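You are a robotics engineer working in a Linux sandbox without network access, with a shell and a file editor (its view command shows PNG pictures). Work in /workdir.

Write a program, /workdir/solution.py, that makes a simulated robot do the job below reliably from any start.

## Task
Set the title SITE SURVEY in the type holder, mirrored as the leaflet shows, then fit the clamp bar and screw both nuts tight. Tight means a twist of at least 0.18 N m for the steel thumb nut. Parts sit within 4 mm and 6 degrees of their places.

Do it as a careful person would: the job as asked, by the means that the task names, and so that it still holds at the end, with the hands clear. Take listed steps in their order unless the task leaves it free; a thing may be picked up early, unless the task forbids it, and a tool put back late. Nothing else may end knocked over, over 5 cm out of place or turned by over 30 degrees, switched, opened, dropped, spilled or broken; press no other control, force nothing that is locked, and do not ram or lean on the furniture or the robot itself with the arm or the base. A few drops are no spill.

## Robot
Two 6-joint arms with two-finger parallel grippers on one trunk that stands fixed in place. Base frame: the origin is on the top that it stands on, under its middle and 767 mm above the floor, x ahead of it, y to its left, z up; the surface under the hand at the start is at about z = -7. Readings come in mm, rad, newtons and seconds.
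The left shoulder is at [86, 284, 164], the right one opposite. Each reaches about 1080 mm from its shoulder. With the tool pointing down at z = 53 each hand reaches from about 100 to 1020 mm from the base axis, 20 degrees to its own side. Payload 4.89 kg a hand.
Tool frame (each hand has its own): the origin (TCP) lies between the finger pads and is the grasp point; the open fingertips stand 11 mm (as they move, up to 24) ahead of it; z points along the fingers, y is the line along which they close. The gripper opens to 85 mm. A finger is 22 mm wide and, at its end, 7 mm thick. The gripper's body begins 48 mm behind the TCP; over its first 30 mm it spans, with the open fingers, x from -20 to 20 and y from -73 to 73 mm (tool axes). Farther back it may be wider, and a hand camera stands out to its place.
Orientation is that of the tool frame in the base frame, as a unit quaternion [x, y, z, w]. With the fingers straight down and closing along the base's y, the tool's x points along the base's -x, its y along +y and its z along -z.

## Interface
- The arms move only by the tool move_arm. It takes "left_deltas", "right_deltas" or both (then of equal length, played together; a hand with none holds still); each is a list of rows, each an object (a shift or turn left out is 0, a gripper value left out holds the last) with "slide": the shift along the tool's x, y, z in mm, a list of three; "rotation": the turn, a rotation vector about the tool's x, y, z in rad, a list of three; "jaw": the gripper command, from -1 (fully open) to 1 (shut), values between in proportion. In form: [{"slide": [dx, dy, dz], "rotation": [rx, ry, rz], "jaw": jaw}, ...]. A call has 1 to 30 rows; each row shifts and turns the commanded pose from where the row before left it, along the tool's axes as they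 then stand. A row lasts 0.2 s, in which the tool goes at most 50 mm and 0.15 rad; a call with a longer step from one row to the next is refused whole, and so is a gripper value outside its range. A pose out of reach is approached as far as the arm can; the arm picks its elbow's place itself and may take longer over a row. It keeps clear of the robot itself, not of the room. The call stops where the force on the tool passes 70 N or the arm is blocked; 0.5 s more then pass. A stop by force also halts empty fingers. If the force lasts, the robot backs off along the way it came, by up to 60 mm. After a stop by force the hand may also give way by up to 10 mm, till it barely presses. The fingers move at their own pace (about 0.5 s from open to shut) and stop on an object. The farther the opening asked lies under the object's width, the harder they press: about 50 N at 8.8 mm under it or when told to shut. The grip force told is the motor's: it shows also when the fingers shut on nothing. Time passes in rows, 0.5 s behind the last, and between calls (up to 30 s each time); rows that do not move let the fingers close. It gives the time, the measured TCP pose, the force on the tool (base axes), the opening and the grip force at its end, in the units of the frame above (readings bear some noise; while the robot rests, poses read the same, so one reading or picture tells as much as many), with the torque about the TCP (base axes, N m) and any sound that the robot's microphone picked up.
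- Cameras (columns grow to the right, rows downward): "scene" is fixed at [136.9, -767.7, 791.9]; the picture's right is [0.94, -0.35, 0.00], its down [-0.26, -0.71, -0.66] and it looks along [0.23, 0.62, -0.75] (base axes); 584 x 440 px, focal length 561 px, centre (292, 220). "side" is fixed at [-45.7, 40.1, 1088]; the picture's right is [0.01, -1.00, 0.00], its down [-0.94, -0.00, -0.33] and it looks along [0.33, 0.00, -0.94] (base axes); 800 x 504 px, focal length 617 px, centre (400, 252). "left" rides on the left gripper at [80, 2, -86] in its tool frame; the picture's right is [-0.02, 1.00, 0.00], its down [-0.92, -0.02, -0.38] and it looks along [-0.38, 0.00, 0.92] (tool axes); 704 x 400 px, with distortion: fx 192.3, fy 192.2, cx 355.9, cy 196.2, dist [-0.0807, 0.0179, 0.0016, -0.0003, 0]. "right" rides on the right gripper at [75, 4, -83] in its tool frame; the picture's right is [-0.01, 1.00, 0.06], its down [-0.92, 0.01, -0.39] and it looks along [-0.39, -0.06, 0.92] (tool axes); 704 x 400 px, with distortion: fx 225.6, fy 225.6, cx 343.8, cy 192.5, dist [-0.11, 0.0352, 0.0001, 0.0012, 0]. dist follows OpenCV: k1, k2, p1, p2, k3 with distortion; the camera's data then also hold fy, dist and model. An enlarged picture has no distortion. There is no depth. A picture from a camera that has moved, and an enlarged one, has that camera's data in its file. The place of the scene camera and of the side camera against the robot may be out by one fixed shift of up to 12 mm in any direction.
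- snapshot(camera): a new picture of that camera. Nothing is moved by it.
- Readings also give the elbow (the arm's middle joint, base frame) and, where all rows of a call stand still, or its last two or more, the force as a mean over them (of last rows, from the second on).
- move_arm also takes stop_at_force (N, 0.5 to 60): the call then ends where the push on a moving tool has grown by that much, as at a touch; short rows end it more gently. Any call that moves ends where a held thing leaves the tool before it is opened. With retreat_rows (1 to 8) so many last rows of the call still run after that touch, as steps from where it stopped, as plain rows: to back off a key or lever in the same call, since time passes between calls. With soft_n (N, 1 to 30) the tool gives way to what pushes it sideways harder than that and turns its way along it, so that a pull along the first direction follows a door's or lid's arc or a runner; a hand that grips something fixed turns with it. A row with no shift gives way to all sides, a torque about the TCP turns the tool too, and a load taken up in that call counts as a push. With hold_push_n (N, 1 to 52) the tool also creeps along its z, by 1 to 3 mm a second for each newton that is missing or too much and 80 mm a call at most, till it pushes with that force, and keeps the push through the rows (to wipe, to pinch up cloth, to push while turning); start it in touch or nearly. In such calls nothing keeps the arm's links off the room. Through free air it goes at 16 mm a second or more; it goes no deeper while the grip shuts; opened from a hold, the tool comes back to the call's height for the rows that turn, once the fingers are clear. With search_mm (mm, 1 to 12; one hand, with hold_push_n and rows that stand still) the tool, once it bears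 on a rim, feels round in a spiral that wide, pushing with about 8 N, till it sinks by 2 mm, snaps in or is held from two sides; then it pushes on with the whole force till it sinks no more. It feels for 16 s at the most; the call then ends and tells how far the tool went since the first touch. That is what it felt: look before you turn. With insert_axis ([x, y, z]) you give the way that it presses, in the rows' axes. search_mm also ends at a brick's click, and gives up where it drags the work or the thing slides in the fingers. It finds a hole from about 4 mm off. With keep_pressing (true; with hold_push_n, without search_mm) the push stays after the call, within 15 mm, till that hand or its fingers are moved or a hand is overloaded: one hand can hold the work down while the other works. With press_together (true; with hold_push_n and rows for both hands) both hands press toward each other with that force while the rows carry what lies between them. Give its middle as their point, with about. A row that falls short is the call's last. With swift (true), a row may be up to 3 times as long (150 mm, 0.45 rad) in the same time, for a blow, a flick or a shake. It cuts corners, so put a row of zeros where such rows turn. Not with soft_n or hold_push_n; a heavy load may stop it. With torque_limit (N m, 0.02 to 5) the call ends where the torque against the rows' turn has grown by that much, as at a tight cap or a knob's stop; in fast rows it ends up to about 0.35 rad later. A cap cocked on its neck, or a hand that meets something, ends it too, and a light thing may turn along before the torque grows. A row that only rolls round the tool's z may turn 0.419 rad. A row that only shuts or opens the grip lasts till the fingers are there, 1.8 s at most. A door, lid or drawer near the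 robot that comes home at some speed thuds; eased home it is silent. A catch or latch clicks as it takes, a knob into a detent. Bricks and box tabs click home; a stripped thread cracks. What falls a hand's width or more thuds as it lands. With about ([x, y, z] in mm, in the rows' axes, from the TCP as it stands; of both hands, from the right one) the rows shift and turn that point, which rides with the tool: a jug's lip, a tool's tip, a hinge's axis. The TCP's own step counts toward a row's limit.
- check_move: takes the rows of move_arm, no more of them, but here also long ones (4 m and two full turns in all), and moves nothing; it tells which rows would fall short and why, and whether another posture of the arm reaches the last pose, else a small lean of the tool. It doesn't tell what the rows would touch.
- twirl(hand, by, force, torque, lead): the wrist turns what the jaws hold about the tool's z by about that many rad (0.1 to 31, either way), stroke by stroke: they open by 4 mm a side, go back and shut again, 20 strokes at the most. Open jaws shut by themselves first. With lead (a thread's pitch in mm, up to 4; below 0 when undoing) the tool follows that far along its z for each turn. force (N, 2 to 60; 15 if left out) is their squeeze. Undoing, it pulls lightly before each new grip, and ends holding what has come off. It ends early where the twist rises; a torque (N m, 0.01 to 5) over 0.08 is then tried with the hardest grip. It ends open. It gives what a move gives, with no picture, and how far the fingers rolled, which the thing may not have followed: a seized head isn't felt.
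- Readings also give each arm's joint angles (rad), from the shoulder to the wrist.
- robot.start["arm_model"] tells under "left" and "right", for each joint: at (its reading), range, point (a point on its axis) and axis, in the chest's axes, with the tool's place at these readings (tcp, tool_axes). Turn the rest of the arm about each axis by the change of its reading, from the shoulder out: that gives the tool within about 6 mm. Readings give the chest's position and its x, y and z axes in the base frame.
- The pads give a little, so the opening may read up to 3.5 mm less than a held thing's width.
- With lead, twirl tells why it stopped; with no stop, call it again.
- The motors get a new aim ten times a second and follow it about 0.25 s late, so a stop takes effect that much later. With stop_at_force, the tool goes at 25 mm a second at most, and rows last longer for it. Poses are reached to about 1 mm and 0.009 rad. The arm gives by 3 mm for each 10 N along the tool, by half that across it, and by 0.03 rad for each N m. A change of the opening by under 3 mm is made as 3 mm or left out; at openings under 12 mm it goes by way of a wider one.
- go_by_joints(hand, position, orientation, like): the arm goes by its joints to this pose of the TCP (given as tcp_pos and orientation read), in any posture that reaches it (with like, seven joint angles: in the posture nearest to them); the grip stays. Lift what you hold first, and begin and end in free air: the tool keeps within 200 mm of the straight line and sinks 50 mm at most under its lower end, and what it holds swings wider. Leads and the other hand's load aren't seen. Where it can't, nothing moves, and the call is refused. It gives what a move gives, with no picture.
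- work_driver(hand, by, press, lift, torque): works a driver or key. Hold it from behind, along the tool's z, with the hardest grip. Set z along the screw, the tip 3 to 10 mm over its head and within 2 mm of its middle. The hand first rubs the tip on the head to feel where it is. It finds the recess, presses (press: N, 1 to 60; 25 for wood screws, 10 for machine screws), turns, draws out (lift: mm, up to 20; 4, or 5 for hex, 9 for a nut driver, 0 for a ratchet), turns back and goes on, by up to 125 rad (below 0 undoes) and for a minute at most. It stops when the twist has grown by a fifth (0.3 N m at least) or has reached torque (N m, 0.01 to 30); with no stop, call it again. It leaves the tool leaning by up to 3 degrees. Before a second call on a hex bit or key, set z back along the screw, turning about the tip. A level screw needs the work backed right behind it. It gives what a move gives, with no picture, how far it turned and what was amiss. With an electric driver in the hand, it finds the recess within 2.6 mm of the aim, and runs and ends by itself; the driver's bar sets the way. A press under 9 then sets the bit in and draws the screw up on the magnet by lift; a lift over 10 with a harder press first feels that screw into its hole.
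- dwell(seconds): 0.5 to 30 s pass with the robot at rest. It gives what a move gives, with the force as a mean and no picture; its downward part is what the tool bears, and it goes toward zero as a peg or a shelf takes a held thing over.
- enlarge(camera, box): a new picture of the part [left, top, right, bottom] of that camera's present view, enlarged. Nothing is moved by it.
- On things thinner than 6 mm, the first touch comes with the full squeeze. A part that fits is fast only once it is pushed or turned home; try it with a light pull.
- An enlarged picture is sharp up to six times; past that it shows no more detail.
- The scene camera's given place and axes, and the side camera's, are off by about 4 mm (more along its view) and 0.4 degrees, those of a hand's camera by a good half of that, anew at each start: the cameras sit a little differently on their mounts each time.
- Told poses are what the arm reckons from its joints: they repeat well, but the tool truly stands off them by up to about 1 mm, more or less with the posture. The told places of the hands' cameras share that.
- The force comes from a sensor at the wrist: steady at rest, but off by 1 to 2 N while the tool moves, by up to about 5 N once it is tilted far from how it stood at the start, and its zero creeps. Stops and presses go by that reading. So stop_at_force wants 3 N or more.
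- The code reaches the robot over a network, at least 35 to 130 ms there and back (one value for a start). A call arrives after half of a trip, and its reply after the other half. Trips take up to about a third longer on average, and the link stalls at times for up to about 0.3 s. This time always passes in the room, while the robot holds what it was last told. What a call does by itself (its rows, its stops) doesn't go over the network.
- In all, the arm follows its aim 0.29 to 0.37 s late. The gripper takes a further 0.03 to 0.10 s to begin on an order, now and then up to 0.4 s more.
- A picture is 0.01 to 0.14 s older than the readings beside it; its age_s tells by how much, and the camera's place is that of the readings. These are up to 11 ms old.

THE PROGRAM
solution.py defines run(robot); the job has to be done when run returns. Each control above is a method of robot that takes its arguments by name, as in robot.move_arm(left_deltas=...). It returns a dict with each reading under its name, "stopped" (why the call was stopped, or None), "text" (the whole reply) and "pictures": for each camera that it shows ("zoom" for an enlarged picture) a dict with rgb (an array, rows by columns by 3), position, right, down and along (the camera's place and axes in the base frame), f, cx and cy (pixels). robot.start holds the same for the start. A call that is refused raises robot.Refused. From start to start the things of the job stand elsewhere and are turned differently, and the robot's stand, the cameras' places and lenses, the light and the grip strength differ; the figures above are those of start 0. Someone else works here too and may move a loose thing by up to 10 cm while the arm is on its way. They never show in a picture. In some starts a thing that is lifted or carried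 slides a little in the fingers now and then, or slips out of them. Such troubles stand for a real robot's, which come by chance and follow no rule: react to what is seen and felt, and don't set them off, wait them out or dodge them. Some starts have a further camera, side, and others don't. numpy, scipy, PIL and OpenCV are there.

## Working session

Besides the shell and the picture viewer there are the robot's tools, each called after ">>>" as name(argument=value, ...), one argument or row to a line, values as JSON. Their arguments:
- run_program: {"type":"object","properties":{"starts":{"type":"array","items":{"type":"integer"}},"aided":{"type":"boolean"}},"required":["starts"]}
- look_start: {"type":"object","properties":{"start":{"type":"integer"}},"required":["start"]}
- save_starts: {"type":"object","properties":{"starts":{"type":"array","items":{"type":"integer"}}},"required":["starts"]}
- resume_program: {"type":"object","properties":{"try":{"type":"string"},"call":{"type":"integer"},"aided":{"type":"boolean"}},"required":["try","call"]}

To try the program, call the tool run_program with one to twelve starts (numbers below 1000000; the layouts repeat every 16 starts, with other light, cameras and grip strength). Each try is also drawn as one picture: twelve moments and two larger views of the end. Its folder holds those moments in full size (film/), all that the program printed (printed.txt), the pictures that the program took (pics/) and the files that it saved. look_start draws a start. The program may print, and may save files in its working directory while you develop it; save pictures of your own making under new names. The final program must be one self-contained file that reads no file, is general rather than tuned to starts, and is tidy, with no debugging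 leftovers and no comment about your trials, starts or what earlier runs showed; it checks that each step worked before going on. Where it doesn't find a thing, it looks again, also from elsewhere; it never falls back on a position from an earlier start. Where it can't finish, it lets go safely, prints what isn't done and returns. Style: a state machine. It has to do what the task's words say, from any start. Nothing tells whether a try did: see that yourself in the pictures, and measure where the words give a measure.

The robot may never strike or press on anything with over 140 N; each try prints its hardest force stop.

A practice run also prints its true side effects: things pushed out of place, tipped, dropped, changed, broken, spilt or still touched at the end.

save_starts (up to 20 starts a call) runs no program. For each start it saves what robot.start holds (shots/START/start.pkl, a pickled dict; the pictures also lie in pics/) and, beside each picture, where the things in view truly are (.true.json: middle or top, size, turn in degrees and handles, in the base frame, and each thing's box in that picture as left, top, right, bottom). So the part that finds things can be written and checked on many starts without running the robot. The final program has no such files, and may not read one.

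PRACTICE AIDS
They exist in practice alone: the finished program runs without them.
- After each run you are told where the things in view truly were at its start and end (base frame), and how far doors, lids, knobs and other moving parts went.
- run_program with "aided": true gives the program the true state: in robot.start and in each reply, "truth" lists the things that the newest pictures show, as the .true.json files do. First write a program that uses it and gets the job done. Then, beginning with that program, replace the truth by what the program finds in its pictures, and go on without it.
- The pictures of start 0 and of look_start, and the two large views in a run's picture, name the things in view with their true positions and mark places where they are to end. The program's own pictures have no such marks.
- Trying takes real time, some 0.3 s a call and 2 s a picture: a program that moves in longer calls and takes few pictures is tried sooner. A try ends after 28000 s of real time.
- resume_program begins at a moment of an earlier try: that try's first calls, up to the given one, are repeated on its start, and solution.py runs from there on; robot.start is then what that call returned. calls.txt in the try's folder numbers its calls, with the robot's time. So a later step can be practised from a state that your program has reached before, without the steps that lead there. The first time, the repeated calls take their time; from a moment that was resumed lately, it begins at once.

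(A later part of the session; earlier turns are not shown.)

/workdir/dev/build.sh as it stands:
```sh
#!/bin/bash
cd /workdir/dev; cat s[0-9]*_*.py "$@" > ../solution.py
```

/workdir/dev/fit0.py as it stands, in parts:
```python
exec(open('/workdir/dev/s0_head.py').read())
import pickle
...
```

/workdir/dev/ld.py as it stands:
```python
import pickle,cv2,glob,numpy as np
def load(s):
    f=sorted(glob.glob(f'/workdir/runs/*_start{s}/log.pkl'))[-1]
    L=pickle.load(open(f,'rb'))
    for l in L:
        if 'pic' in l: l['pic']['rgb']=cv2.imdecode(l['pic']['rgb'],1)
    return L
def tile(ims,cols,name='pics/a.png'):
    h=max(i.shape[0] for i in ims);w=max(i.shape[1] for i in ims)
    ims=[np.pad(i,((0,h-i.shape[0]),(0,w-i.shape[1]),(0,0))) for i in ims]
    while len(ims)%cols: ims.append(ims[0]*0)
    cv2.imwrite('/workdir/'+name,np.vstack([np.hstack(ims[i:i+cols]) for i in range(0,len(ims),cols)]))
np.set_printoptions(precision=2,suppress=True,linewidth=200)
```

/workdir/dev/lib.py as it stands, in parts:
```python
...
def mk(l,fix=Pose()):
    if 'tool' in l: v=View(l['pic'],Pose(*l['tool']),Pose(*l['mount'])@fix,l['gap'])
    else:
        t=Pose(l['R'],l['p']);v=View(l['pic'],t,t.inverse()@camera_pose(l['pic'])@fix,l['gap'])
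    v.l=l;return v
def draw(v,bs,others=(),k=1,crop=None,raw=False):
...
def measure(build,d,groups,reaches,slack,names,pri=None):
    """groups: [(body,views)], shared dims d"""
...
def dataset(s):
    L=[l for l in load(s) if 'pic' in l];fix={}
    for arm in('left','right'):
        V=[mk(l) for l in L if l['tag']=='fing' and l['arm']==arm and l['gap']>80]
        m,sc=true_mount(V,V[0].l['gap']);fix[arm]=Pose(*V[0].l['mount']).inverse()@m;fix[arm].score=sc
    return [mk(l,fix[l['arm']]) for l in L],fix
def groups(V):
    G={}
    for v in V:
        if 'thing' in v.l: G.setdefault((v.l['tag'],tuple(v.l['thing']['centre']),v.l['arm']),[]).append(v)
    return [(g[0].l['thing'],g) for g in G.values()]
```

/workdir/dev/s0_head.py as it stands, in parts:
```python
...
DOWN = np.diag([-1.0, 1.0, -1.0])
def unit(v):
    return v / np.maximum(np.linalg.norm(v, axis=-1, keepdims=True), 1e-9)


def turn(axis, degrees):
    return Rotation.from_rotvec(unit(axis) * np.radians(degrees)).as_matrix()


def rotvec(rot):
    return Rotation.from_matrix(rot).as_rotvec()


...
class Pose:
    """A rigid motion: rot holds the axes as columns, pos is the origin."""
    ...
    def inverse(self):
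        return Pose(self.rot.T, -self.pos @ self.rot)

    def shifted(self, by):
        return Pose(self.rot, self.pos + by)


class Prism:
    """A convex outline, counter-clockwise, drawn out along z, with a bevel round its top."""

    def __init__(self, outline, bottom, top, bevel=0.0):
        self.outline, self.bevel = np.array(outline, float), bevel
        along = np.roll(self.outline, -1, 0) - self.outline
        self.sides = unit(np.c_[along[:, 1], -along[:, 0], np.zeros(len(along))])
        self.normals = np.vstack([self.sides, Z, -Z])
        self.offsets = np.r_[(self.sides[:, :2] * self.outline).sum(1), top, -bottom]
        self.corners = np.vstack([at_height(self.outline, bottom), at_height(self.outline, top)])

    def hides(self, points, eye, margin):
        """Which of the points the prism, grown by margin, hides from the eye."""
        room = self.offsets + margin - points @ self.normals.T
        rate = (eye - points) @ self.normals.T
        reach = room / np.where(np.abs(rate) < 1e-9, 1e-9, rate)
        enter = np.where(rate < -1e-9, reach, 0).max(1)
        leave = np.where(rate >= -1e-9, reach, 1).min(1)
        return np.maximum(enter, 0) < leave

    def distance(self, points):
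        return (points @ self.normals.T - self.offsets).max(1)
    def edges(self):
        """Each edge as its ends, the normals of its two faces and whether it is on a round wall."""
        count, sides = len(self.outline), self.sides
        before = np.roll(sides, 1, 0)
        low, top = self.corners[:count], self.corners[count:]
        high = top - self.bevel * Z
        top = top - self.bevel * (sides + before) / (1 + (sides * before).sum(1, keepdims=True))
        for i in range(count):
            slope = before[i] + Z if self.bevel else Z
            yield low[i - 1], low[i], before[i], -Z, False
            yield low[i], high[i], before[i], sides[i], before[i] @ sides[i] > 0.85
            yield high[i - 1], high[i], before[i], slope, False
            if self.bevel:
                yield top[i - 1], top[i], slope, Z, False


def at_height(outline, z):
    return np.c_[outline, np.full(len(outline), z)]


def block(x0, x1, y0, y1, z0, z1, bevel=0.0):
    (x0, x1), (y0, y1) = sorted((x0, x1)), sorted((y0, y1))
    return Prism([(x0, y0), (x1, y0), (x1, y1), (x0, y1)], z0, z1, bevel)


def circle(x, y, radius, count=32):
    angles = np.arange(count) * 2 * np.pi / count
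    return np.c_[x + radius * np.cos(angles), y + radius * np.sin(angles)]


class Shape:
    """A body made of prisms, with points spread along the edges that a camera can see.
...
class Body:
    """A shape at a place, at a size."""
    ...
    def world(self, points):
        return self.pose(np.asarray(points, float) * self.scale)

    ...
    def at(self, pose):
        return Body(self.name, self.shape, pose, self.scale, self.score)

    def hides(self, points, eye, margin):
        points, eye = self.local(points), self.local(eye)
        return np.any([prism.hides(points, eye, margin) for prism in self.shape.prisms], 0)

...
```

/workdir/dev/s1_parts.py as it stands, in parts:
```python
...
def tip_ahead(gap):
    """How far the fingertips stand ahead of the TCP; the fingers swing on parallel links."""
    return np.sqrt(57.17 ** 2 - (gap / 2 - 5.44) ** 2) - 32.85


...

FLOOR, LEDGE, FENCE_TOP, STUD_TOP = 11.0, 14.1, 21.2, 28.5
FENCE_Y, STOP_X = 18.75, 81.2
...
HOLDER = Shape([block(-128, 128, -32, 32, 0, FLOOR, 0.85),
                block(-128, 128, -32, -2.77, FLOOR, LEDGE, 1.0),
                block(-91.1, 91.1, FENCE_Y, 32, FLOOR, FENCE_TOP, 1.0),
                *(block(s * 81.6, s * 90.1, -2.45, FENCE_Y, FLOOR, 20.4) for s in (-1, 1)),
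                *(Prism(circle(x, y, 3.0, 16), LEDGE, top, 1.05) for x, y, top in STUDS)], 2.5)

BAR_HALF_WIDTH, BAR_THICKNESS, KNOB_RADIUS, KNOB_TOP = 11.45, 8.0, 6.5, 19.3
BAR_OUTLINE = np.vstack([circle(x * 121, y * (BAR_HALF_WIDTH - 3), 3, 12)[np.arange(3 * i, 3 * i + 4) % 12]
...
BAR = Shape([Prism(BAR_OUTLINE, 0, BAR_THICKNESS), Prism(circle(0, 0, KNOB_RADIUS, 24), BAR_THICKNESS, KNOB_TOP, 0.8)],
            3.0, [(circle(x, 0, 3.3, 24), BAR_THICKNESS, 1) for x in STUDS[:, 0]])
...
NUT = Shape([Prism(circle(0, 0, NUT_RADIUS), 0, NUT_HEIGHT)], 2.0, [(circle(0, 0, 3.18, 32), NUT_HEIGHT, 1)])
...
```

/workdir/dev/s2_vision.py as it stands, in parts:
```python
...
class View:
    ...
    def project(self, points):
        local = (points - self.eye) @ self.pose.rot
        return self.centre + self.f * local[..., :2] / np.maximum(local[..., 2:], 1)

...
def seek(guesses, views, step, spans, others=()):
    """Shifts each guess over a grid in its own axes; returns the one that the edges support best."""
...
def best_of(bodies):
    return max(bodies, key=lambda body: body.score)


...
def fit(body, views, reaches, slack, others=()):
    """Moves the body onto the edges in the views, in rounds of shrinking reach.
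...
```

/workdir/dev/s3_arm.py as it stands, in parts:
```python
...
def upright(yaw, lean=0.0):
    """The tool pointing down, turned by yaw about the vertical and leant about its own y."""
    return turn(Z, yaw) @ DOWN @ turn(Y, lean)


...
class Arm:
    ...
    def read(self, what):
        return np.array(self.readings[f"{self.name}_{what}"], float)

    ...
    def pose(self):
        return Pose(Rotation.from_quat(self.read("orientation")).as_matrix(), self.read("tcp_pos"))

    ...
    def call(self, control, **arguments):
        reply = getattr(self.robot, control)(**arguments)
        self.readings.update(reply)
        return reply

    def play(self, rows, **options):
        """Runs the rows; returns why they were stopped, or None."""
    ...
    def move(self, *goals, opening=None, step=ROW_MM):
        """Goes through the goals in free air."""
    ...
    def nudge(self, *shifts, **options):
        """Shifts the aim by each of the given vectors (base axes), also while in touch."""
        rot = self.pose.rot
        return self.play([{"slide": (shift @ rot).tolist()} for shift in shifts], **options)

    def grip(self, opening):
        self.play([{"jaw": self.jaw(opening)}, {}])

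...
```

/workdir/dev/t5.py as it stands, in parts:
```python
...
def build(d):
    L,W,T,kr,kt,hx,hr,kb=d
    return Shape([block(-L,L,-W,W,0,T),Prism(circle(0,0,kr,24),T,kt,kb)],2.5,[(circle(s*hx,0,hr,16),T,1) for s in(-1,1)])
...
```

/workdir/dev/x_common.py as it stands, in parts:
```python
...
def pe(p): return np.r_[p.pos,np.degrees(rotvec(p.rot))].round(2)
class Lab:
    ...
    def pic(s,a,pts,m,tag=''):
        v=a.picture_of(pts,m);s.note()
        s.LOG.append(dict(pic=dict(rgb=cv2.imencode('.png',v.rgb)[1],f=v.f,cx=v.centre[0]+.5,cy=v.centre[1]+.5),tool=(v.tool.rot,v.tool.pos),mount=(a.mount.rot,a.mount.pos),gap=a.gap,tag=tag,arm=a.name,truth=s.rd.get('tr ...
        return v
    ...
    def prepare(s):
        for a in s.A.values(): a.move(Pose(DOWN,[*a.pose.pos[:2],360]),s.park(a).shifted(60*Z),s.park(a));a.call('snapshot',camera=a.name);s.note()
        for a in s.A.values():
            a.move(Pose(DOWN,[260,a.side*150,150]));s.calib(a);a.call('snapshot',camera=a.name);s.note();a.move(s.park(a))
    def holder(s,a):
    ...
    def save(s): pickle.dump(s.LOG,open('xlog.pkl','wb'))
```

```bash
cd /workdir && head -48 runs/010_start0/printed.txt | cut -c1-700; grep -E "holder moved|set|in hand|land" runs/010_start0/printed.txt | sed -n 6,15p; cat > dev/xv.py <<'E'
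from lib import *
import sys
def xload(run):
    L=pickle.load(open(glob.glob(f'/workdir/runs/{run}*/xlog.pkl')[0],'rb'))
    for l in L: l['pic']['rgb']=cv2.imdecode(l['pic']['rgb'],1)
    return [mk(l) for l in L]
if __name__=='__main__':
    V=[v for v in xload(sys.argv[1]) if v.l['tag'] in sys.argv[2].split(',')]
    tile([v.rgb[:,:,::-1] for v in eval('V['+sys.argv[3]+']')],2)
E
cd dev; python xv.py 010 held,site,set -4:
```

```text
left cal 0.97
right cal 0.99
holder [351.73 -39.34  -6.26  -0.02  -0.07   1.37] 244.93889870337262 0.7908232118758435
{'stopped': None, 'text': "left hand would fall short: row 9 (row 9: the arm would meet the robot's body; short by 25.0 mm and 0.0 rad; no clear posture reaches the last pose from here; it does with the tool turned by [-0.105, -0.244, 0.0] rad about the base axes)", 'left hand would fall short': "row 9 (row 9: the arm would meet the robot's body; short by 25.0 mm and 0.0 rad; no clear posture reaches the last pose from here; it does with the tool turned by [-0.105, -0.244, 0.0] rad about the base axes)", 'truth': [{'name': 'type holder', 'centre': [351.0, -40.0, 7.0], 'size': [246.0, 61.0, 27.0], 'yaw': 1.0, 'tilt': 0, 'foot_top_z': [-7.0, 21.0]}, {'name': 'brass letter s', 'centre': [211.0,
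S left 0 [414.14 262.52   0.27  -0.07  -0.02  35.23] 0.91 [ 0.03 -0.03 -0.    0.   -0.    0.16]
 land [ 0.87  0.08 -0.13  0.04  0.03 -0.05] [-0.8 -0.6  0.3]
 gap 20.0 48.5 [-0.6  0.1  1.4]
 in hand [-0.27  0.3  -0.09  0.05 -0.11 -0.05] 0.92
 holder moved [-0.39 -0.09 -0.    0.    0.   -0.03] 0.66
    low [-1.87 -0.65  5.14  0.11 -0.08  0.06] [ 0.1  0.1 -0.1]
    [0. 1. 0.] [-1.67 -0.72  5.34 -0.01 -0.08  0.06] [ 0.1 -0.   0.3]
    [0. 1. 0.] [-1.77 -0.72  5.34 -0.01 -0.08  0.06] [-0.1  0.2 -0.1]
    [0. 1. 0.] [-1.77 -0.72  5.34 -0.01 -0.08  0.06] [0.1 0.1 0.2]
    [0. 1. 0.] [-1.35  0.37  5.24 -0.01 -0.08  0.06] [ 0.29 -0.51 -0.1 ]
    [0. 1. 0.] [-1.35  0.37  5.24 -0.01 -0.08  0.06] [ 0.3  -0.11  0.1 ]
    [0. 1. 0.] [-1.14  0.89  6.14 -0.12 -0.07  0.06] [-0.34 -1.59 -0.1 ]
    [0. 1. 0.] [-1.14  0.89  6.14 -0.12 -0.07  0.06] [-0.24 -1.89 -0.1 ]
    [0. 1. 0.] [-1.51  2.    6.04 -0.12 -0.07  0.06] [ 0.06 -1.7   0.2 ]
    [-0. -0. -1.] [-1.51  1.97  4.74 -0.01 -0.08  0.06] [ 0.09 -0.3  -0.1 ]
    [-0. -0. -1.] [-1.82  1.88  3.55 -0.01 -0.08  0.06] [ 0.1 -0.1  0.2]
    [-0. -0. -1.] [-1.72  1.88  3.65 -0.01 -0.08  0.06] [ 0.2 -0.2  0.2]
    [-0. -0. -1.] [-1.62  1.98  2.25 -0.01 -0.08  0.06] [-0.1  0.   0. ]
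    [-0. -0. -1.] [-1.72  1.78  1.45 -0.01 -0.08  0.06] [-0.1 -0.2  0. ]
    [-0. -0. -1.] [-1.72  1.85  1.45  0.11 -0.08  0.06] [-0.2  0.  -0.3]
    [-0. -0. -1.] [-1.72  1.88  0.35 -0.01 -0.08  0.06] [0.21 0.39 0.8 ]
    [-0. -0. -1.] [-1.62  1.78  0.34 -0.01 -0.08  0.06] [0.22 0.79 3.4 ]
    [-0. -0. -1.] [-1.52  1.67  0.34 -0.01 -0.08  0.06] [-0.27  0.9   5.6 ]
    [1. 0. 0.] [-1.42  1.67  0.34 -0.01 -0.08  0.06] [-0.08  0.8   5.4 ]
    [1. 0. 0.] [ 0.08  1.94  0.24 -0.01 -0.08  0.06] [-0.88  0.42  5.3 ]
    [1. 0. 0.] [ 0.08  1.94  0.24 -0.01 -0.08  0.06] [-0.89  0.22  5.3 ]
    [1. 0. 0.] [ 0.08  1.94  0.24 -0.01 -0.08  0.06] [-0.9  -0.18  5.5 ]
    [1. 0. 0.] [ 0.47  1.63  0.24 -0.01 -0.08  0.06] [-2.96  1.57  6.  ]
    [1. 0. 0.] [ 0.4   1.73  0.33 -0.01  0.04  0.06] [-3.59 -0.02  5.6 ]
    [1. 0. 0.] [ 0.41  1.83  0.33 -0.01  0.04  0.06] [-3.7  -0.42  6.  ]
    [1. 0. 0.] [ 2.    1.69  0.13 -0.01  0.04  0.06] [-4.46  1.4   8.41]
    open [ 1.98  1.69  0.14 -0.01 -0.08  0.06] [-0.1  0.   0.2]
 holder moved [ 1.41 -0.16  0.   -0.   -0.    0.31]
 set [ 0.5   1.16 -0.    0.    0.   -0.34] 0.8
I right 0 [ 301.08 -372.22   -0.63   -0.09    0.04   56.93] 0.96 [ 0.09  0.03 -0.    0.   -0.    0.16]
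 land [-0.42 -0.39 -2.72 -0.31 -0.08  0.06] [-0.1 -0.1  0.6]
 gap 20.0 43.8 [ 0.1 -0.5  1.3]
 in hand [-0.14 -0.22  0.06  0.1   0.22 -0.07] 0.98
 holder moved [ 0.84  0.    0.   -0.   -0.    0.03] 0.37
    low [-1.97 -1.75  4.92  0.03  0.19 -0.2 ] [0.12 0.6  0.5 ]
    [0. 1. 0.] [-2.17 -1.85  4.82 -0.09  0.2  -0.43] [-0.1 -0.1  0.1]
    [0. 1. 0.] [-1.75 -1.06  5.82 -0.09  0.2  -0.43] [ 0.38 -0.61 -0.4 ]
    [0. 1. 0.] [-1.75 -1.16  5.82 -0.09  0.2  -0.43] [ 0.58 -0.62 -0.5 ]
    [0. 1. 0.] [-1.75 -1.06  5.82 -0.09  0.2  -0.43] [ 0.58 -0.52 -0.5 ]
 land [-0.42 -0.39 -2.72 -0.31 -0.08  0.06] [-0.1 -0.1  0.6]
 in hand [-0.14 -0.22  0.06  0.1   0.22 -0.07] 0.98
 holder moved [ 0.84  0.    0.   -0.   -0.    0.03] 0.37
 holder moved [ 0.07  0.19 -0.    0.   -0.    0.25]
 set [ 0.    1.25 -0.   -0.    0.   -0.48] 0.88
 land [ 0.44  0.08 -0.15  0.33  0.17  0.02] [-0.4  0.3 -0.2]
 in hand [-0.16  0.01  0.02 -0.01  0.04  0.05] 0.96
 holder moved [ 0.13  0.49 -0.   -0.    0.   -0.15] 0.38
 holder moved [ 0.81  0.04  0.   -0.   -0.    0.03]
 set [-0.08  1.21 -0.    0.    0.    0.13] 0.82
```

View /workdir/pics/a.png

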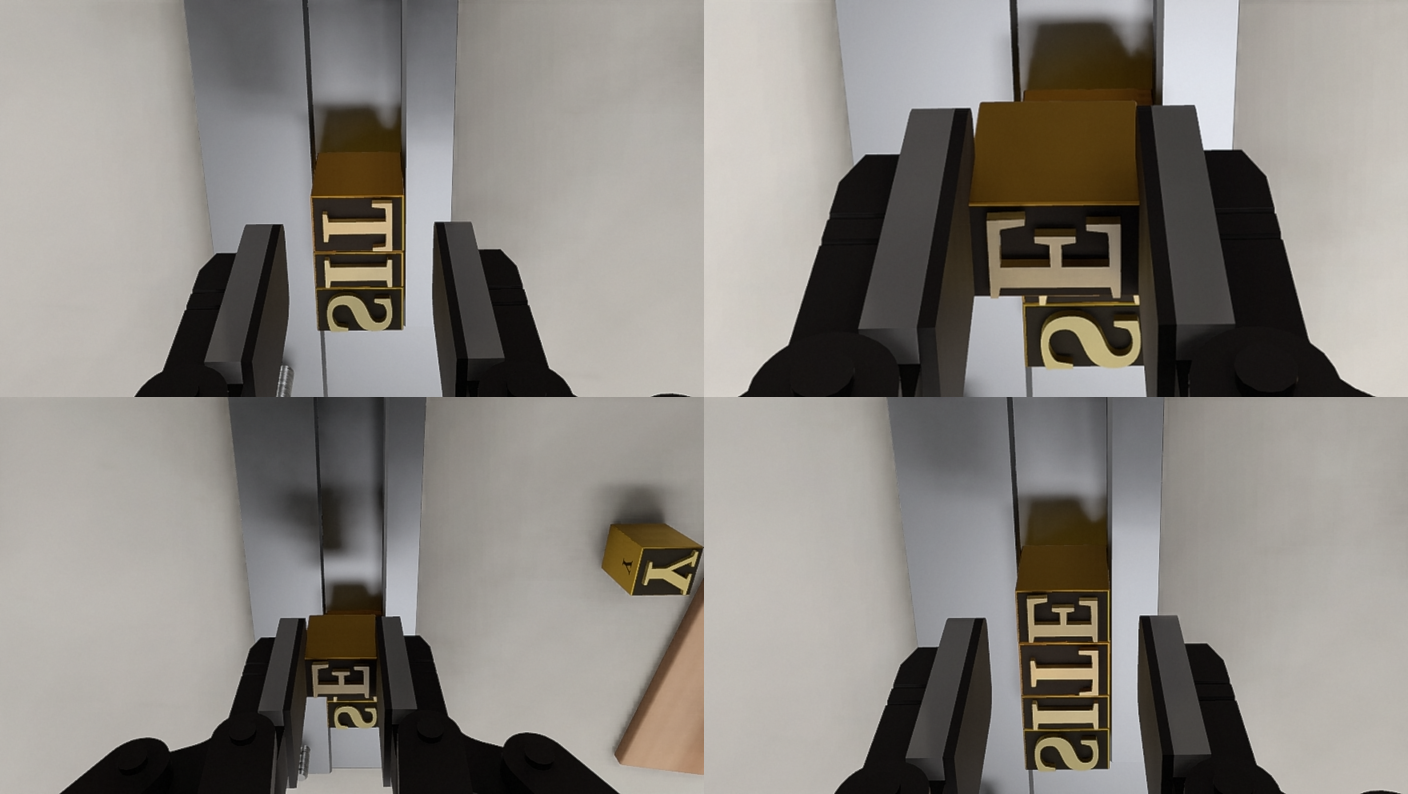

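```bash
cd /workdir/dev
cat > t7.py <<'E'
from xv import *
V=[v for v in xload('010') if v.l['tag']=='holder']
h=Body('h',HOLDER,Pose(turn(Z,1.37),[351.73,-39.34,-6.26]),244.94/256)
for R in((.5,.3,.3,.3),(1,1,.7,.7,.5,.5,.3,.3),(3,3,2,2,1.5,1.5,1,1,.7,.7,.5,.5,.3,.3)):
    g=fit(h,V,R,(5,5,5,.3,.3,5,.03));print(g.pose.pos,np.degrees(rotvec(g.pose.rot)),g.scale*256,g.score)
ims=[]
for v in V:
    im=draw(v,[g],k=2.5)
    for p in ([-100,0,15],[100,0,15]):
        c=v.project(g.world(p))*2.5
        if 100<c[0]<im.shape[1]-100 and (p[0]>0)==(V.index(v)%2==1): ims.append(cv2.getRectSubPix(im,(600,560),tuple(map(float,c))))
tile(ims,3)
E
python t7.py
```

```text
[351.73 -39.34  -6.26] [-0.02 -0.07  1.37] 244.9396356373515 0.7908232118758435
[351.74 -39.34  -6.26] [-0.02 -0.07  1.37] 244.94781717476832 0.7913630229419704
[351.74 -39.34  -6.26] [-0.02 -0.07  1.37] 244.94672286278154 0.7919028340080971
```

View /workdir/pics/a.png

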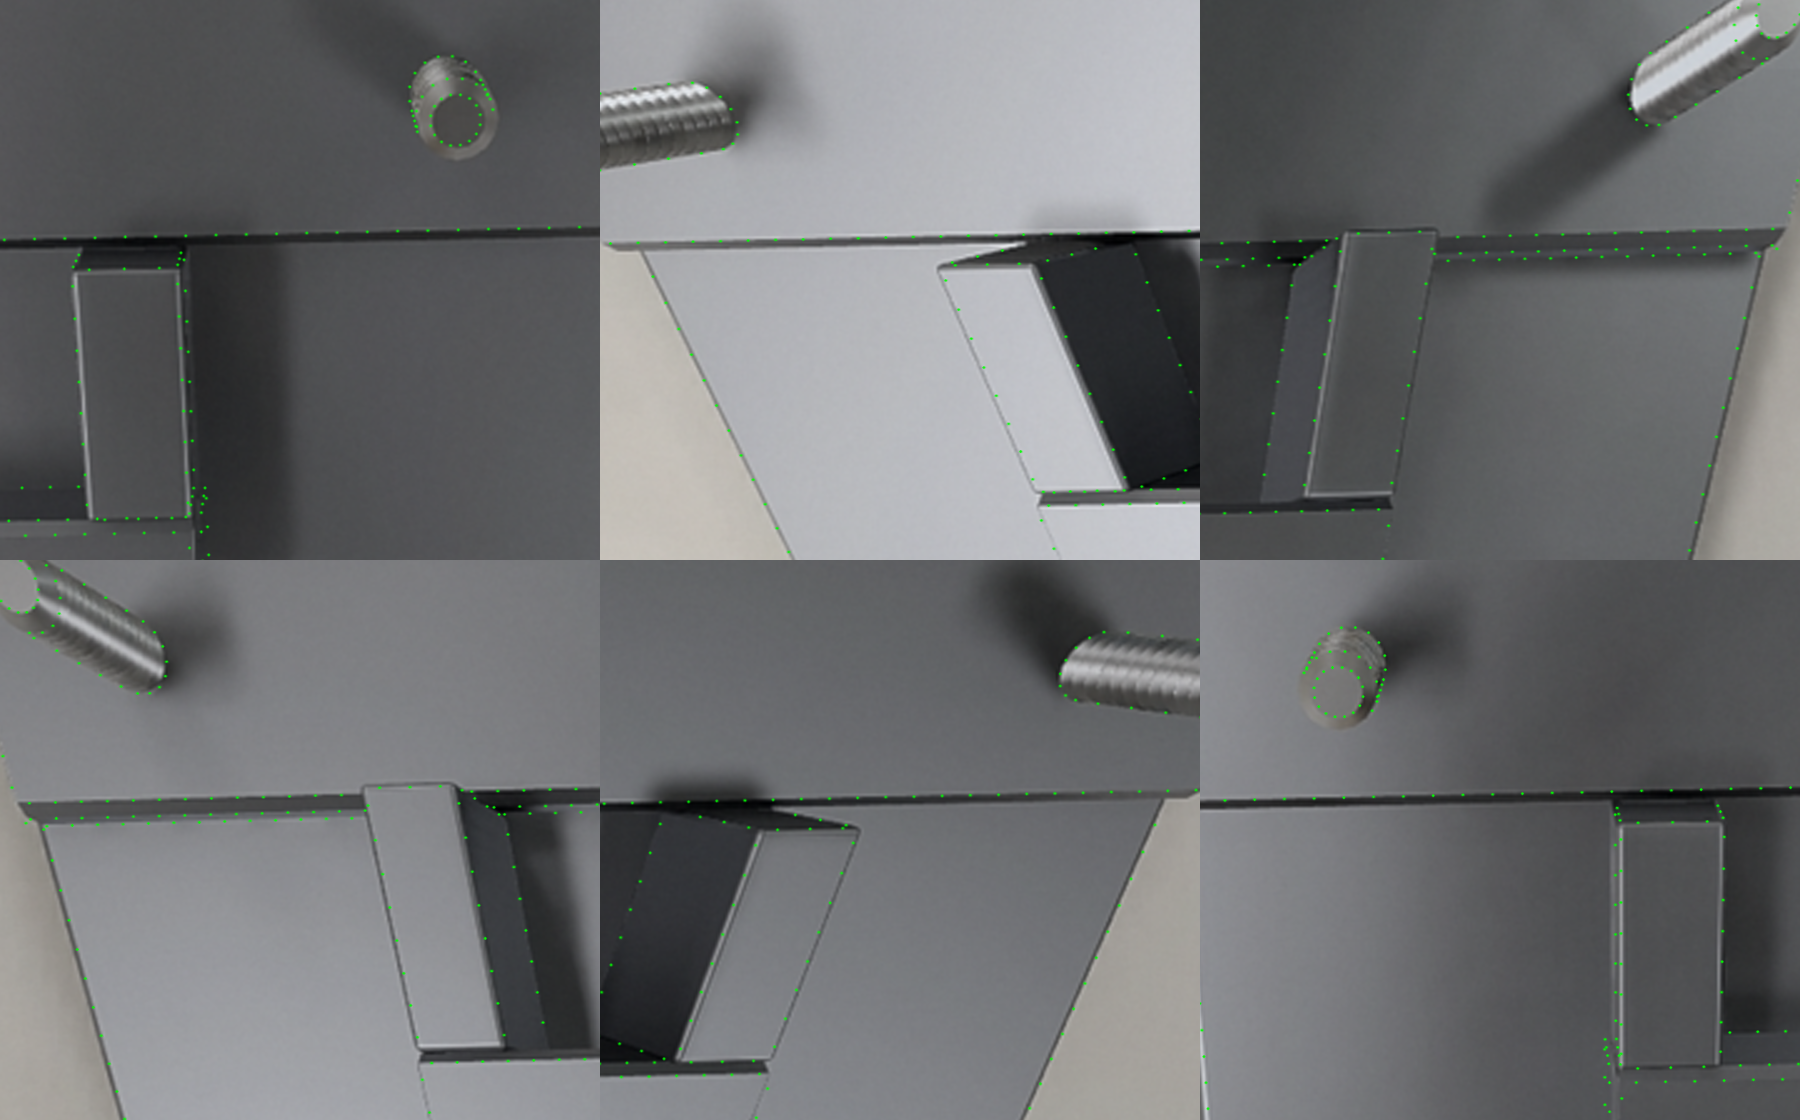

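```bash
cd /workdir/dev && python - <<'E'
s=open('s0_head.py').read()
a=s.index('class Prism:');b=s.index('    def hides(self, points, eye, margin):\n        """Which')
s=s[:a]+'''class Prism:
    """A convex outline, counter-clockwise, drawn out along z; each side may be bevelled at the top."""

    def __init__(self, outline, bottom, top, bevels=0.0):
        outline = np.array(outline, float)
        along = np.roll(outline, -1, 0) - outline
        self.bevels = np.broadcast_to(bevels, len(outline))
        self.sides = unit(np.c_[along[:, 1], -along[:, 0], np.zeros(len(along))])
        walls, cut = (self.sides[:, :2] * outline).sum(1), self.bevels > 0
        self.normals = np.vstack([self.sides, Z, -Z, unit(self.sides + Z)[cut]])
        self.offsets = np.r_[walls, top, -bottom, (walls + top - self.bevels)[cut] / np.sqrt(2)]
        self.corners = np.vstack([at_height(outline, bottom), at_height(outline, top)])

'''+s[b:]
a=s.index("        count, sides = len(self.outline)");b=s.index('def at_height')
s=s[:a]+'''        sides, bevels = self.sides, self.bevels
        low, top = np.split(self.corners, 2)
        inner = [top[i] - np.linalg.pinv(sides[[i - 1, i]]) @ bevels[[i - 1, i]] for i in range(len(top))]
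        for i in range(len(top)):
            side, drop = sides[i - 1], bevels[i - 1] * Z
            yield low[i - 1], low[i], side, -Z, False
            yield low[i], top[i] - np.maximum(drop, bevels[i] * Z), side, sides[i], side @ sides[i] > 0.85
            yield inner[i - 1], inner[i], side + np.sign(drop), Z, False
            if drop.any():
                yield top[i - 1] - drop, top[i] - drop, side, side + Z, False


'''+s[b:]
s=s.replace('''def block(x0, x1, y0, y1, z0, z1, bevel=0.0):
''','''def block(x0, x1, y0, y1, z0, z1, bevels=0.0):
    """A box; its sides count from the one that faces -y."""
''').replace("z0, z1, bevel)","z0, z1, bevels)")
open('s0_head.py','w').write(s)
E
cat > t7.py <<'E'
from xv import *
SC={0:246/256,3:247.3/256,26:252/256,29:255/256}
def build(d):
    W,F,bb,ly,lz,lb,fx,fy,fz,fb,s0,s1,sy,sz,ux,uy,ur,uz,ub=d
    return Shape([block(-128,128,-W,W,0,F),block(-128,128,-W,ly,F,lz,(0,0,lb,0)),block(-fx,fx,fy,W,F,fz,(fb,0,0,0)),
      *(block(s*s0,s*s1,sy,fy,F,sz) for s in(-1,1)),*(Prism(circle(s*ux,uy,ur,16),lz,uz,ub) for s in(-1,1))],2.5)
d=[32,11,0,-2.77,14.1,1,90.2,18.75,21.2,1,81.4,90.1,-2.45,20.4,112.1,-14.85,3,28.5,1.05]
V=[v for v in xload('010') if v.l['tag']=='holder']
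G=[(Body('h',build(d),Pose(turn(Z,1.37),[351.73,-39.34,-6.26]),244.94/256),V)]
for s in SC:
    for t,g in groups(dataset(s)[0]):
        if 'holder' in t['name'] and len(g)>3:
            b=Body('h',build(d),Pose(turn(Z,t['yaw']),[*t['centre'][:2],t['foot_top_z'][0]]),SC[s])
            G.append((seek([b.at(b.pose@Pose(turn(Z,a))) for a in(-.5,0,.5)],g,.7,(2,2,2)),g))
for it in range(3):
    G=[(fit(b,g,(1,.7,.5,.3,.3),(5,5,5,.3,.3,5,.01)),g) for b,g in G];print([(round(float(b.scale*256),1),round(b.score,2)) for b,g in G])
    d=measure(build,d,G,(.5,.3,.3),(3,3,3,.3,.3,3),'W F bb ly lz lb fx fy fz fb s0 s1 sy sz ux uy ur uz ub')
E
python t7.py
```

```text
[(244.9, np.float64(0.74)), (244.2, np.float64(0.6)), (244.9, np.float64(0.48)), (244.3, np.float64(0.55)), (244.7, np.float64(0.45)), (248.7, np.float64(0.69)), (254.6, np.float64(0.46))]
{'W': 31.9, 'F': 11.48, 'bb': 0.0, 'ly': -2.9, 'lz': 14.64, 'lb': 0.95, 'fx': 90.22, 'fy': 18.78, 'fz': 21.86, 'fb': 0.97, 's0': 81.65, 's1': 90.11, 'sy': -2.54, 'sz': 21.11, 'ux': 112.31, 'uy': -14.91, 'ur': 3.02, 'uz': 29.02, 'ub': 1.02} mad 0.124
[(244.6, np.float64(0.78)), (242.9, np.float64(0.61)), (243.3, np.float64(0.54)), (244.5, np.float64(0.6)), (245.3, np.float64(0.54)), (248.5, np.float64(0.71)), (254.1, np.float64(0.48))]
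{'W': 31.79, 'F': 11.83, 'bb': 0.0, 'ly': -3.02, 'lz': 14.9, 'lb': 0.94, 'fx': 90.17, 'fy': 18.75, 'fz': 22.24, 'fb': 0.96, 's0': 81.81, 's1': 90.41, 'sy': -2.62, 'sz': 21.35, 'ux': 112.57, 'uy': -14.94, 'ur': 3.01, 'uz': 29.33, 'ub': 1.01} mad 0.120
[(244.4, np.float64(0.75)), (242.9, np.float64(0.7)), (243.3, np.float64(0.64)), (244.7, np.float64(0.65)), (245.5, np.float64(0.55)), (248.1, np.float64(0.68)), (253.2, np.float64(0.52))]
{'W': 31.76, 'F': 11.7, 'bb': 0.0, 'ly': -3.06, 'lz': 14.83, 'lb': 0.94, 'fx': 90.12, 'fy': 18.75, 'fz': 22.29, 'fb': 0.96, 's0': 81.88, 's1': 90.53, 'sy': -2.64, 'sz': 21.2, 'ux': 112.66, 'uy': -14.91, 'ur': 3.03, 'uz': 29.44, 'ub': 1.03} mad 0.118
```

```bash
cd /workdir/dev && python - <<'E'
s=open('t7.py').read()
a=s.index('for it in range(3)')
s=s[:a]+'''G=[(b.at(b.pose),g[i:i+2]) for b,g in G for i in range(0,len(g),2)]
for it in range(3):
    G=[(best_of([fit(b.at(b.pose@Pose(pos=o)),g,(1,.7,.5,.3,.3),(5,5,5,.5,.5,5,0)) for o in(0*Y,Y,-Y)]),g) for b,g in G];print([round(float(b.score),2) for b,g in G])
    d=measure(build,d,G,(.5,.3,.3,.2),(3,3,3,.5,.5,3),'W F bb ly lz lb fx fy fz fb s0 s1 sy sz ux uy ur uz ub')
ims=[]
for b,g in G[1:3]+G[-1:]:
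  for v in g:
    im=draw(v,[b],k=2)
    for p in ([-100,0,15],[100,0,15]):
        c=v.project(b.world(p))*2
        if 100<c[0]<im.shape[1]-100 and (p[0]>0)==(g.index(v)%2==1): ims.append(cv2.getRectSubPix(im,(560,560),tuple(map(float,c))))
tile(ims,3)
'''
open('t7.py','w').write(s)
E
python t7.py
```

```text
[0.81, 0.72, 0.81, 0.72, 0.7, 0.63, 0.69, 0.72, 0.6, 0.68, 0.66, 0.58, 0.71, 0.63, 0.49, 0.73, 0.71, 0.67, 0.67, 0.61]
{'W': 31.96, 'F': 11.11, 'bb': 0.0, 'ly': -2.97, 'lz': 14.09, 'lb': 0.96, 'fx': 90.1, 'fy': 18.69, 'fz': 21.28, 'fb': 0.98, 's0': 81.68, 's1': 90.22, 'sy': -2.57, 'sz': 20.47, 'ux': 112.62, 'uy': -15.04, 'ur': 3.05, 'uz': 28.31, 'ub': 1.04} mad 0.051
[0.8, 0.73, 0.8, 0.74, 0.71, 0.75, 0.76, 0.72, 0.71, 0.75, 0.68, 0.68, 0.67, 0.62, 0.64, 0.74, 0.72, 0.77, 0.68, 0.72]
{'W': 31.91, 'F': 11.29, 'bb': 0.0, 'ly': -3.03, 'lz': 14.2, 'lb': 0.97, 'fx': 90.12, 'fy': 18.64, 'fz': 21.55, 'fb': 1.0, 's0': 81.75, 's1': 90.22, 'sy': -2.63, 'sz': 20.87, 'ux': 112.81, 'uy': -15.09, 'ur': 3.05, 'uz': 28.46, 'ub': 1.03} mad 0.051
[0.77, 0.7, 0.83, 0.78, 0.69, 0.76, 0.73, 0.71, 0.73, 0.75, 0.69, 0.69, 0.62, 0.61, 0.65, 0.76, 0.74, 0.77, 0.69, 0.75]
{'W': 31.89, 'F': 11.4, 'bb': 0.0, 'ly': -3.05, 'lz': 14.34, 'lb': 0.97, 'fx': 90.15, 'fy': 18.63, 'fz': 21.77, 'fb': 1.0, 's0': 81.85, 's1': 90.34, 'sy': -2.66, 'sz': 20.95, 'ux': 112.91, 'uy': -15.1, 'ur': 3.05, 'uz': 28.68, 'ub': 1.02} mad 0.054
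```

View /workdir/pics/a.png

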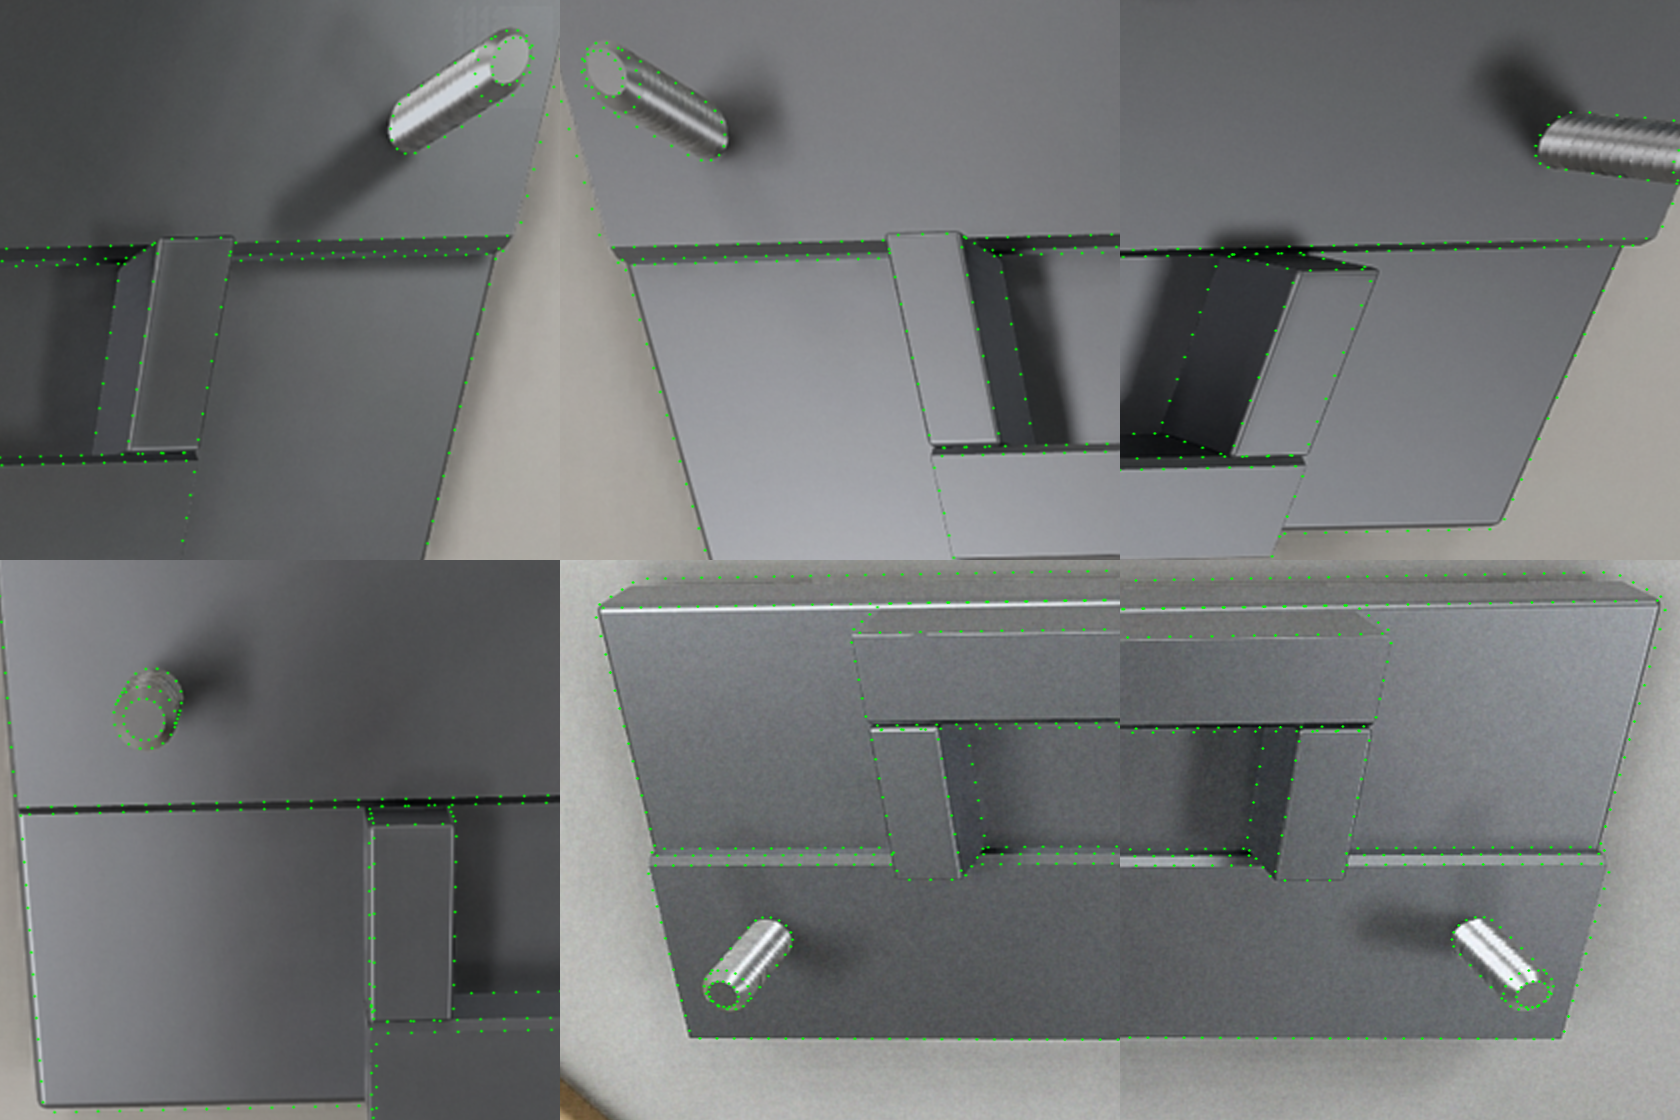

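```bash
cd /workdir/dev && python - <<'E'
s=open('t7.py').read()
s=s.replace("block(-128,128,-W,W,0,F),block(-128,128,-W,ly,F,lz,(0,0,lb,0))","block(-ux,ux,-W,W,z0,F,bb),block(-lx,lx,-W,ly,F-1,lz,(0,0,lb,0))").replace("circle(s*ux,","circle(s*112,").replace("uz,ub=d","uz,ub,lx,sb=d;z0=F;F=11").replace("F,sz)","F,sz,sb)")
s=s.replace("d=[32,11,0,-2.77,14.1,1,90.2,18.75,21.2,1,81.4,90.1,-2.45,20.4,112.1,-14.85,3,28.5,1.05]","d=[32,0,.6,-3,14,1,90,18.6,21.1,1,81.2,90,-2.7,20.4,128,-15,3,28.5,1.0,128,.35]").replace("uz ub'","uz ub lx sb'").replace("'W F","'W z0").replace(" ux uy ur"," L uy ur")
open('t7.py','w').write(s)
E
python t7.py
```

```text
[0.77, 0.73, 0.78, 0.69, 0.65, 0.68, 0.7, 0.66, 0.67, 0.7, 0.62, 0.59, 0.7, 0.58, 0.56, 0.73, 0.64, 0.7, 0.62, 0.71]
{'W': 31.77, 'z0': 0.43, 'bb': 0.31, 'ly': -3.1, 'lz': 14.29, 'lb': 0.98, 'fx': 89.96, 'fy': 18.45, 'fz': 21.2, 'fb': 0.99, 's0': 81.36, 's1': 89.81, 'sy': -2.74, 'sz': 20.58, 'L': 127.69, 'uy': -15.11, 'ur': 3.03, 'uz': 28.49, 'ub': 1.03, 'lx': 126.84, 'sb': 0.03} mad 0.060
[0.76, 0.74, 0.85, 0.79, 0.7, 0.7, 0.73, 0.71, 0.73, 0.75, 0.7, 0.62, 0.63, 0.65, 0.58, 0.8, 0.74, 0.74, 0.67, 0.71]
{'W': 31.59, 'z0': 0.5, 'bb': 0.09, 'ly': -3.16, 'lz': 14.47, 'lb': 0.98, 'fx': 90.07, 'fy': 18.39, 'fz': 21.4, 'fb': 0.99, 's0': 81.37, 's1': 89.78, 'sy': -2.8, 'sz': 20.61, 'L': 127.56, 'uy': -15.14, 'ur': 3.04, 'uz': 28.59, 'ub': 1.05, 'lx': 126.75, 'sb': 0.03} mad 0.061
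[0.72, 0.81, 0.8, 0.79, 0.79, 0.74, 0.74, 0.79, 0.77, 0.71, 0.78, 0.66, 0.67, 0.75, 0.61, 0.76, 0.75, 0.77, 0.69, 0.75]
{'W': 31.48, 'z0': 0.22, 'bb': -0.03, 'ly': -3.15, 'lz': 14.45, 'lb': 0.98, 'fx': 90.02, 'fy': 18.38, 'fz': 21.49, 'fb': 0.99, 's0': 81.34, 's1': 89.75, 'sy': -2.8, 'sz': 20.57, 'L': 127.37, 'uy': -15.12, 'ur': 3.04, 'uz': 28.53, 'ub': 1.04, 'lx': 126.72, 'sb': 0.03} mad 0.061
```

```bash
cd /workdir/dev && python - <<'E'
s=open('s1_parts.py').read()
a=s.index('FLOOR, LEDGE');b=s.index('BAR_HALF_WIDTH, ')
s=s[:a]+'''FLOOR, LEDGE, FENCE_TOP, STUD_TOP = 11.0, 14.2, 21.3, 28.5
FENCE_Y, STOP_X = 18.5, 81.2
STUDS = np.array([[112.0, -15.0, STUD_TOP], [-112.0, -15.0, STUD_TOP]])
HOLDER = Shape([block(-127.3, 127.3, -31.5, 31.6, 0, FLOOR),
                block(-126.9, 126.9, -31.5, -3.05, FLOOR, LEDGE, (0, 0, 1, 0)),
                block(-90, 90, FENCE_Y, 31.6, FLOOR, FENCE_TOP, (1, 0, 0, 0)),
                *(block(s * 81.3, s * 89.8, -2.7, FENCE_Y, FLOOR, 20.5) for s in (-1, 1)),
                *(Prism(circle(x, y, 3.03, 16), LEDGE, top, 1.0) for x, y, top in STUDS)], 2.5)

'''+s[b:]
open('s1_parts.py','w').write(s)
E
cat > x2.py <<'E'
def run(robot):
    L=Lab(robot)
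    try: go(L)
    except Setback as e: print(e,L.rd['text'][:600])
    finally: L.save()
def say(L): print('   >',' | '.join(l for l in L.rd['text'].split('\n') if not l.startswith(('left_','right_','chest','time','left j','right j'))))
def go(L):
    L.prepare();a=L.A['right'];H=L.holder(a);sc=H.scale
    def track(H,others):
        V=[L.pic(a,H.world([[k*60,0,10],[k*128,32,10],[k*128,-32,10]]),8,'site') for k in(-1,1)]
        h=fit(seek([H.at(H.pose@Pose(turn(Z,y))) for y in np.arange(-2,2.1,.4)],V,.5,(3,3,0),others),V,(.7,.5,.3,.3),(3,3,.5,0,0,1,0),others);print(' holder moved',pe(H.pose.inverse()@h.pose),round(h.score,2));return h,V
    t=[t for t in L.TR.values() if 'bar' in t['name']][-1];c=np.array(t['centre']);V=[]
    for s in(-1,1):
        R=upright(t['yaw']+90);a.move(Pose(R,c+[60,60+s*50,110]));V+=[L.pic(a,[c,c+k*125*turn(Z,t['yaw'])@X],15,'bar') for k in(-1,1)]
    Rs=[turn(Z,t['yaw'])@turn(Y,p)@turn(X,r) for p in(-4,-2,0,2,4) for r in(-3,0,3)]
    B=fit(seek([Body('bar',BAR,Pose(R,c-R@Z*9),sc) for R in Rs],V,1,(3,3,3)),V,(2,1,.7,.5,.3),(3,3,3,3,3,3,0));print('bar',pe(B.pose),B.score)
    G=Pose(upright(90),[0,-2,BAR_THICKNESS*sc+2+tip_ahead(12)])
    a.move((B.pose@G).shifted(40*Z),B.pose@G,opening=30,step=20);print(' land',pe((B.pose@G).inverse()@a.pose));a.grip(0);print(' gap',a.gap,a.force)
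    held=a.pose.inverse()@B.pose
    T=lambda dz:H.pose@Pose(pos=[0,-15*sc,LEDGE*sc+dz])
    a.move(a.pose.shifted(70*Z),T(70)@held.inverse(),T(40)@held.inverse(),step=30);print('weight',a.force)
    q=B.at(a.pose@held);V=[L.pic(a,q.world([[k*60,0,10],[k*128,12,10],[k*128,-12,10]]),8,'held') for k in(-1,1)]
    q=fit(seek([q.at(q.pose@Pose(turn(Z,y))) for y in np.arange(-3,3.1,.4)],V,.5,(2,2,0)),V,(.7,.5,.3,.2),(2,2,1,2,2,3,0));print(' in hand',pe(held.inverse()@a.pose.inverse()@q.pose),round(q.score,2));held=a.pose.inverse()@q.pose
    H,_=track(H,[q]);f0=a.force
    def rep(tag): print('   ',tag,pe(T(0).inverse()@a.pose@held),(a.force-f0)@H.pose.rot,a.read('ft_torque')@H.pose.rot)
    a.move(T(17)@held.inverse(),step=10);rep('over')
    for i in range(9):
        a.nudge(-2*Z);rep('down')
        if (a.force-f0)[2]>6: break
    if (T(0).inverse()@a.pose@held).pos[2]>3:
        a.play([{}]*3,hold_push_n=8,search_mm=3);say(L);rep('search')
    for k in(-1,1): L.pic(a,H.world([k*112,-15,20]),25,'set')
    if (T(0).inverse()@a.pose@held).pos[2]>3: return
    a.grip(25);a.move(a.pose.shifted(60*Z));B=B.at(T(0));H,_=track(H,[B])
    for stud,t in zip(STUDS,[t for t in L.TR.values() if 'nut' in t['name'] and t['centre'][0]>300][:1]):
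        N=Body('nut',NUT,Pose(pos=[*t['centre'][:2],t['foot_top_z'][0]]),sc);G=Pose(DOWN,[0,0,3+tip_ahead(23)]);V=[]
        for off in([80,0,50],[0,0,35]):
            a.move((N.pose@G).shifted(off),opening=40);V.append(L.pic(a,N.world(5*Z),22,'piece'))
        N=fit(seek([N],V,.5,(2,2,2)),V,(.7,.5,.3),(3,3,3,0,0,0,0));print('nut',pe(N.pose),N.score)
        a.move(N.pose@G,step=15);a.grip(10);held=a.pose.inverse()@N.pose;print(' held',pe(held),a.gap)
        T=lambda dz:Pose(pos=H.world(stud)+dz*Z)
        a.move(a.pose.shifted(70*Z),T(50)@held.inverse(),T(22)@held.inverse())
        q=N.at(a.pose@held);v=L.pic(a,q.world(5*Z),20,'held');q=fit(seek([q],[v],.5,(2,2,0)),[v],(.7,.5,.3),(2,2,.2,1,1,0,0));held=a.pose.inverse()@q.pose;print(' in hand',pe(held),q.score)
        v=L.pic(a,H.world(stud),45,'site');h=fit(seek([H],[v],.5,(3,3,0),[q,B]),[v],(.7,.5,.3),(3,3,0,0,0,.2,0),[q,B]);print(' stud moved',h.world(stud)-H.world(stud),h.score);H=h
        a.move(T(3)@held.inverse(),step=10);f0=a.force;rep('over')
        for i in range(6):
            a.nudge(-1.2*Z);rep('down')
            if (a.force-f0)[2]>5: break
        for i in range(3):
            a.call('twirl',hand=a.name,by=20,lead=1,torque=.28);say(L);rep('twirl');print(a.gap,L.rd['time']);L.pic(a,H.world(stud),30,'set')
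            if 'twist' in L.rd['text']: break
        a.move(a.pose.shifted(60*Z));L.pic(a,H.world(stud),30,'set');H,_=track(H,[B])
E
./build.sh x_common.py x2.py
```

```text
(no output)
```

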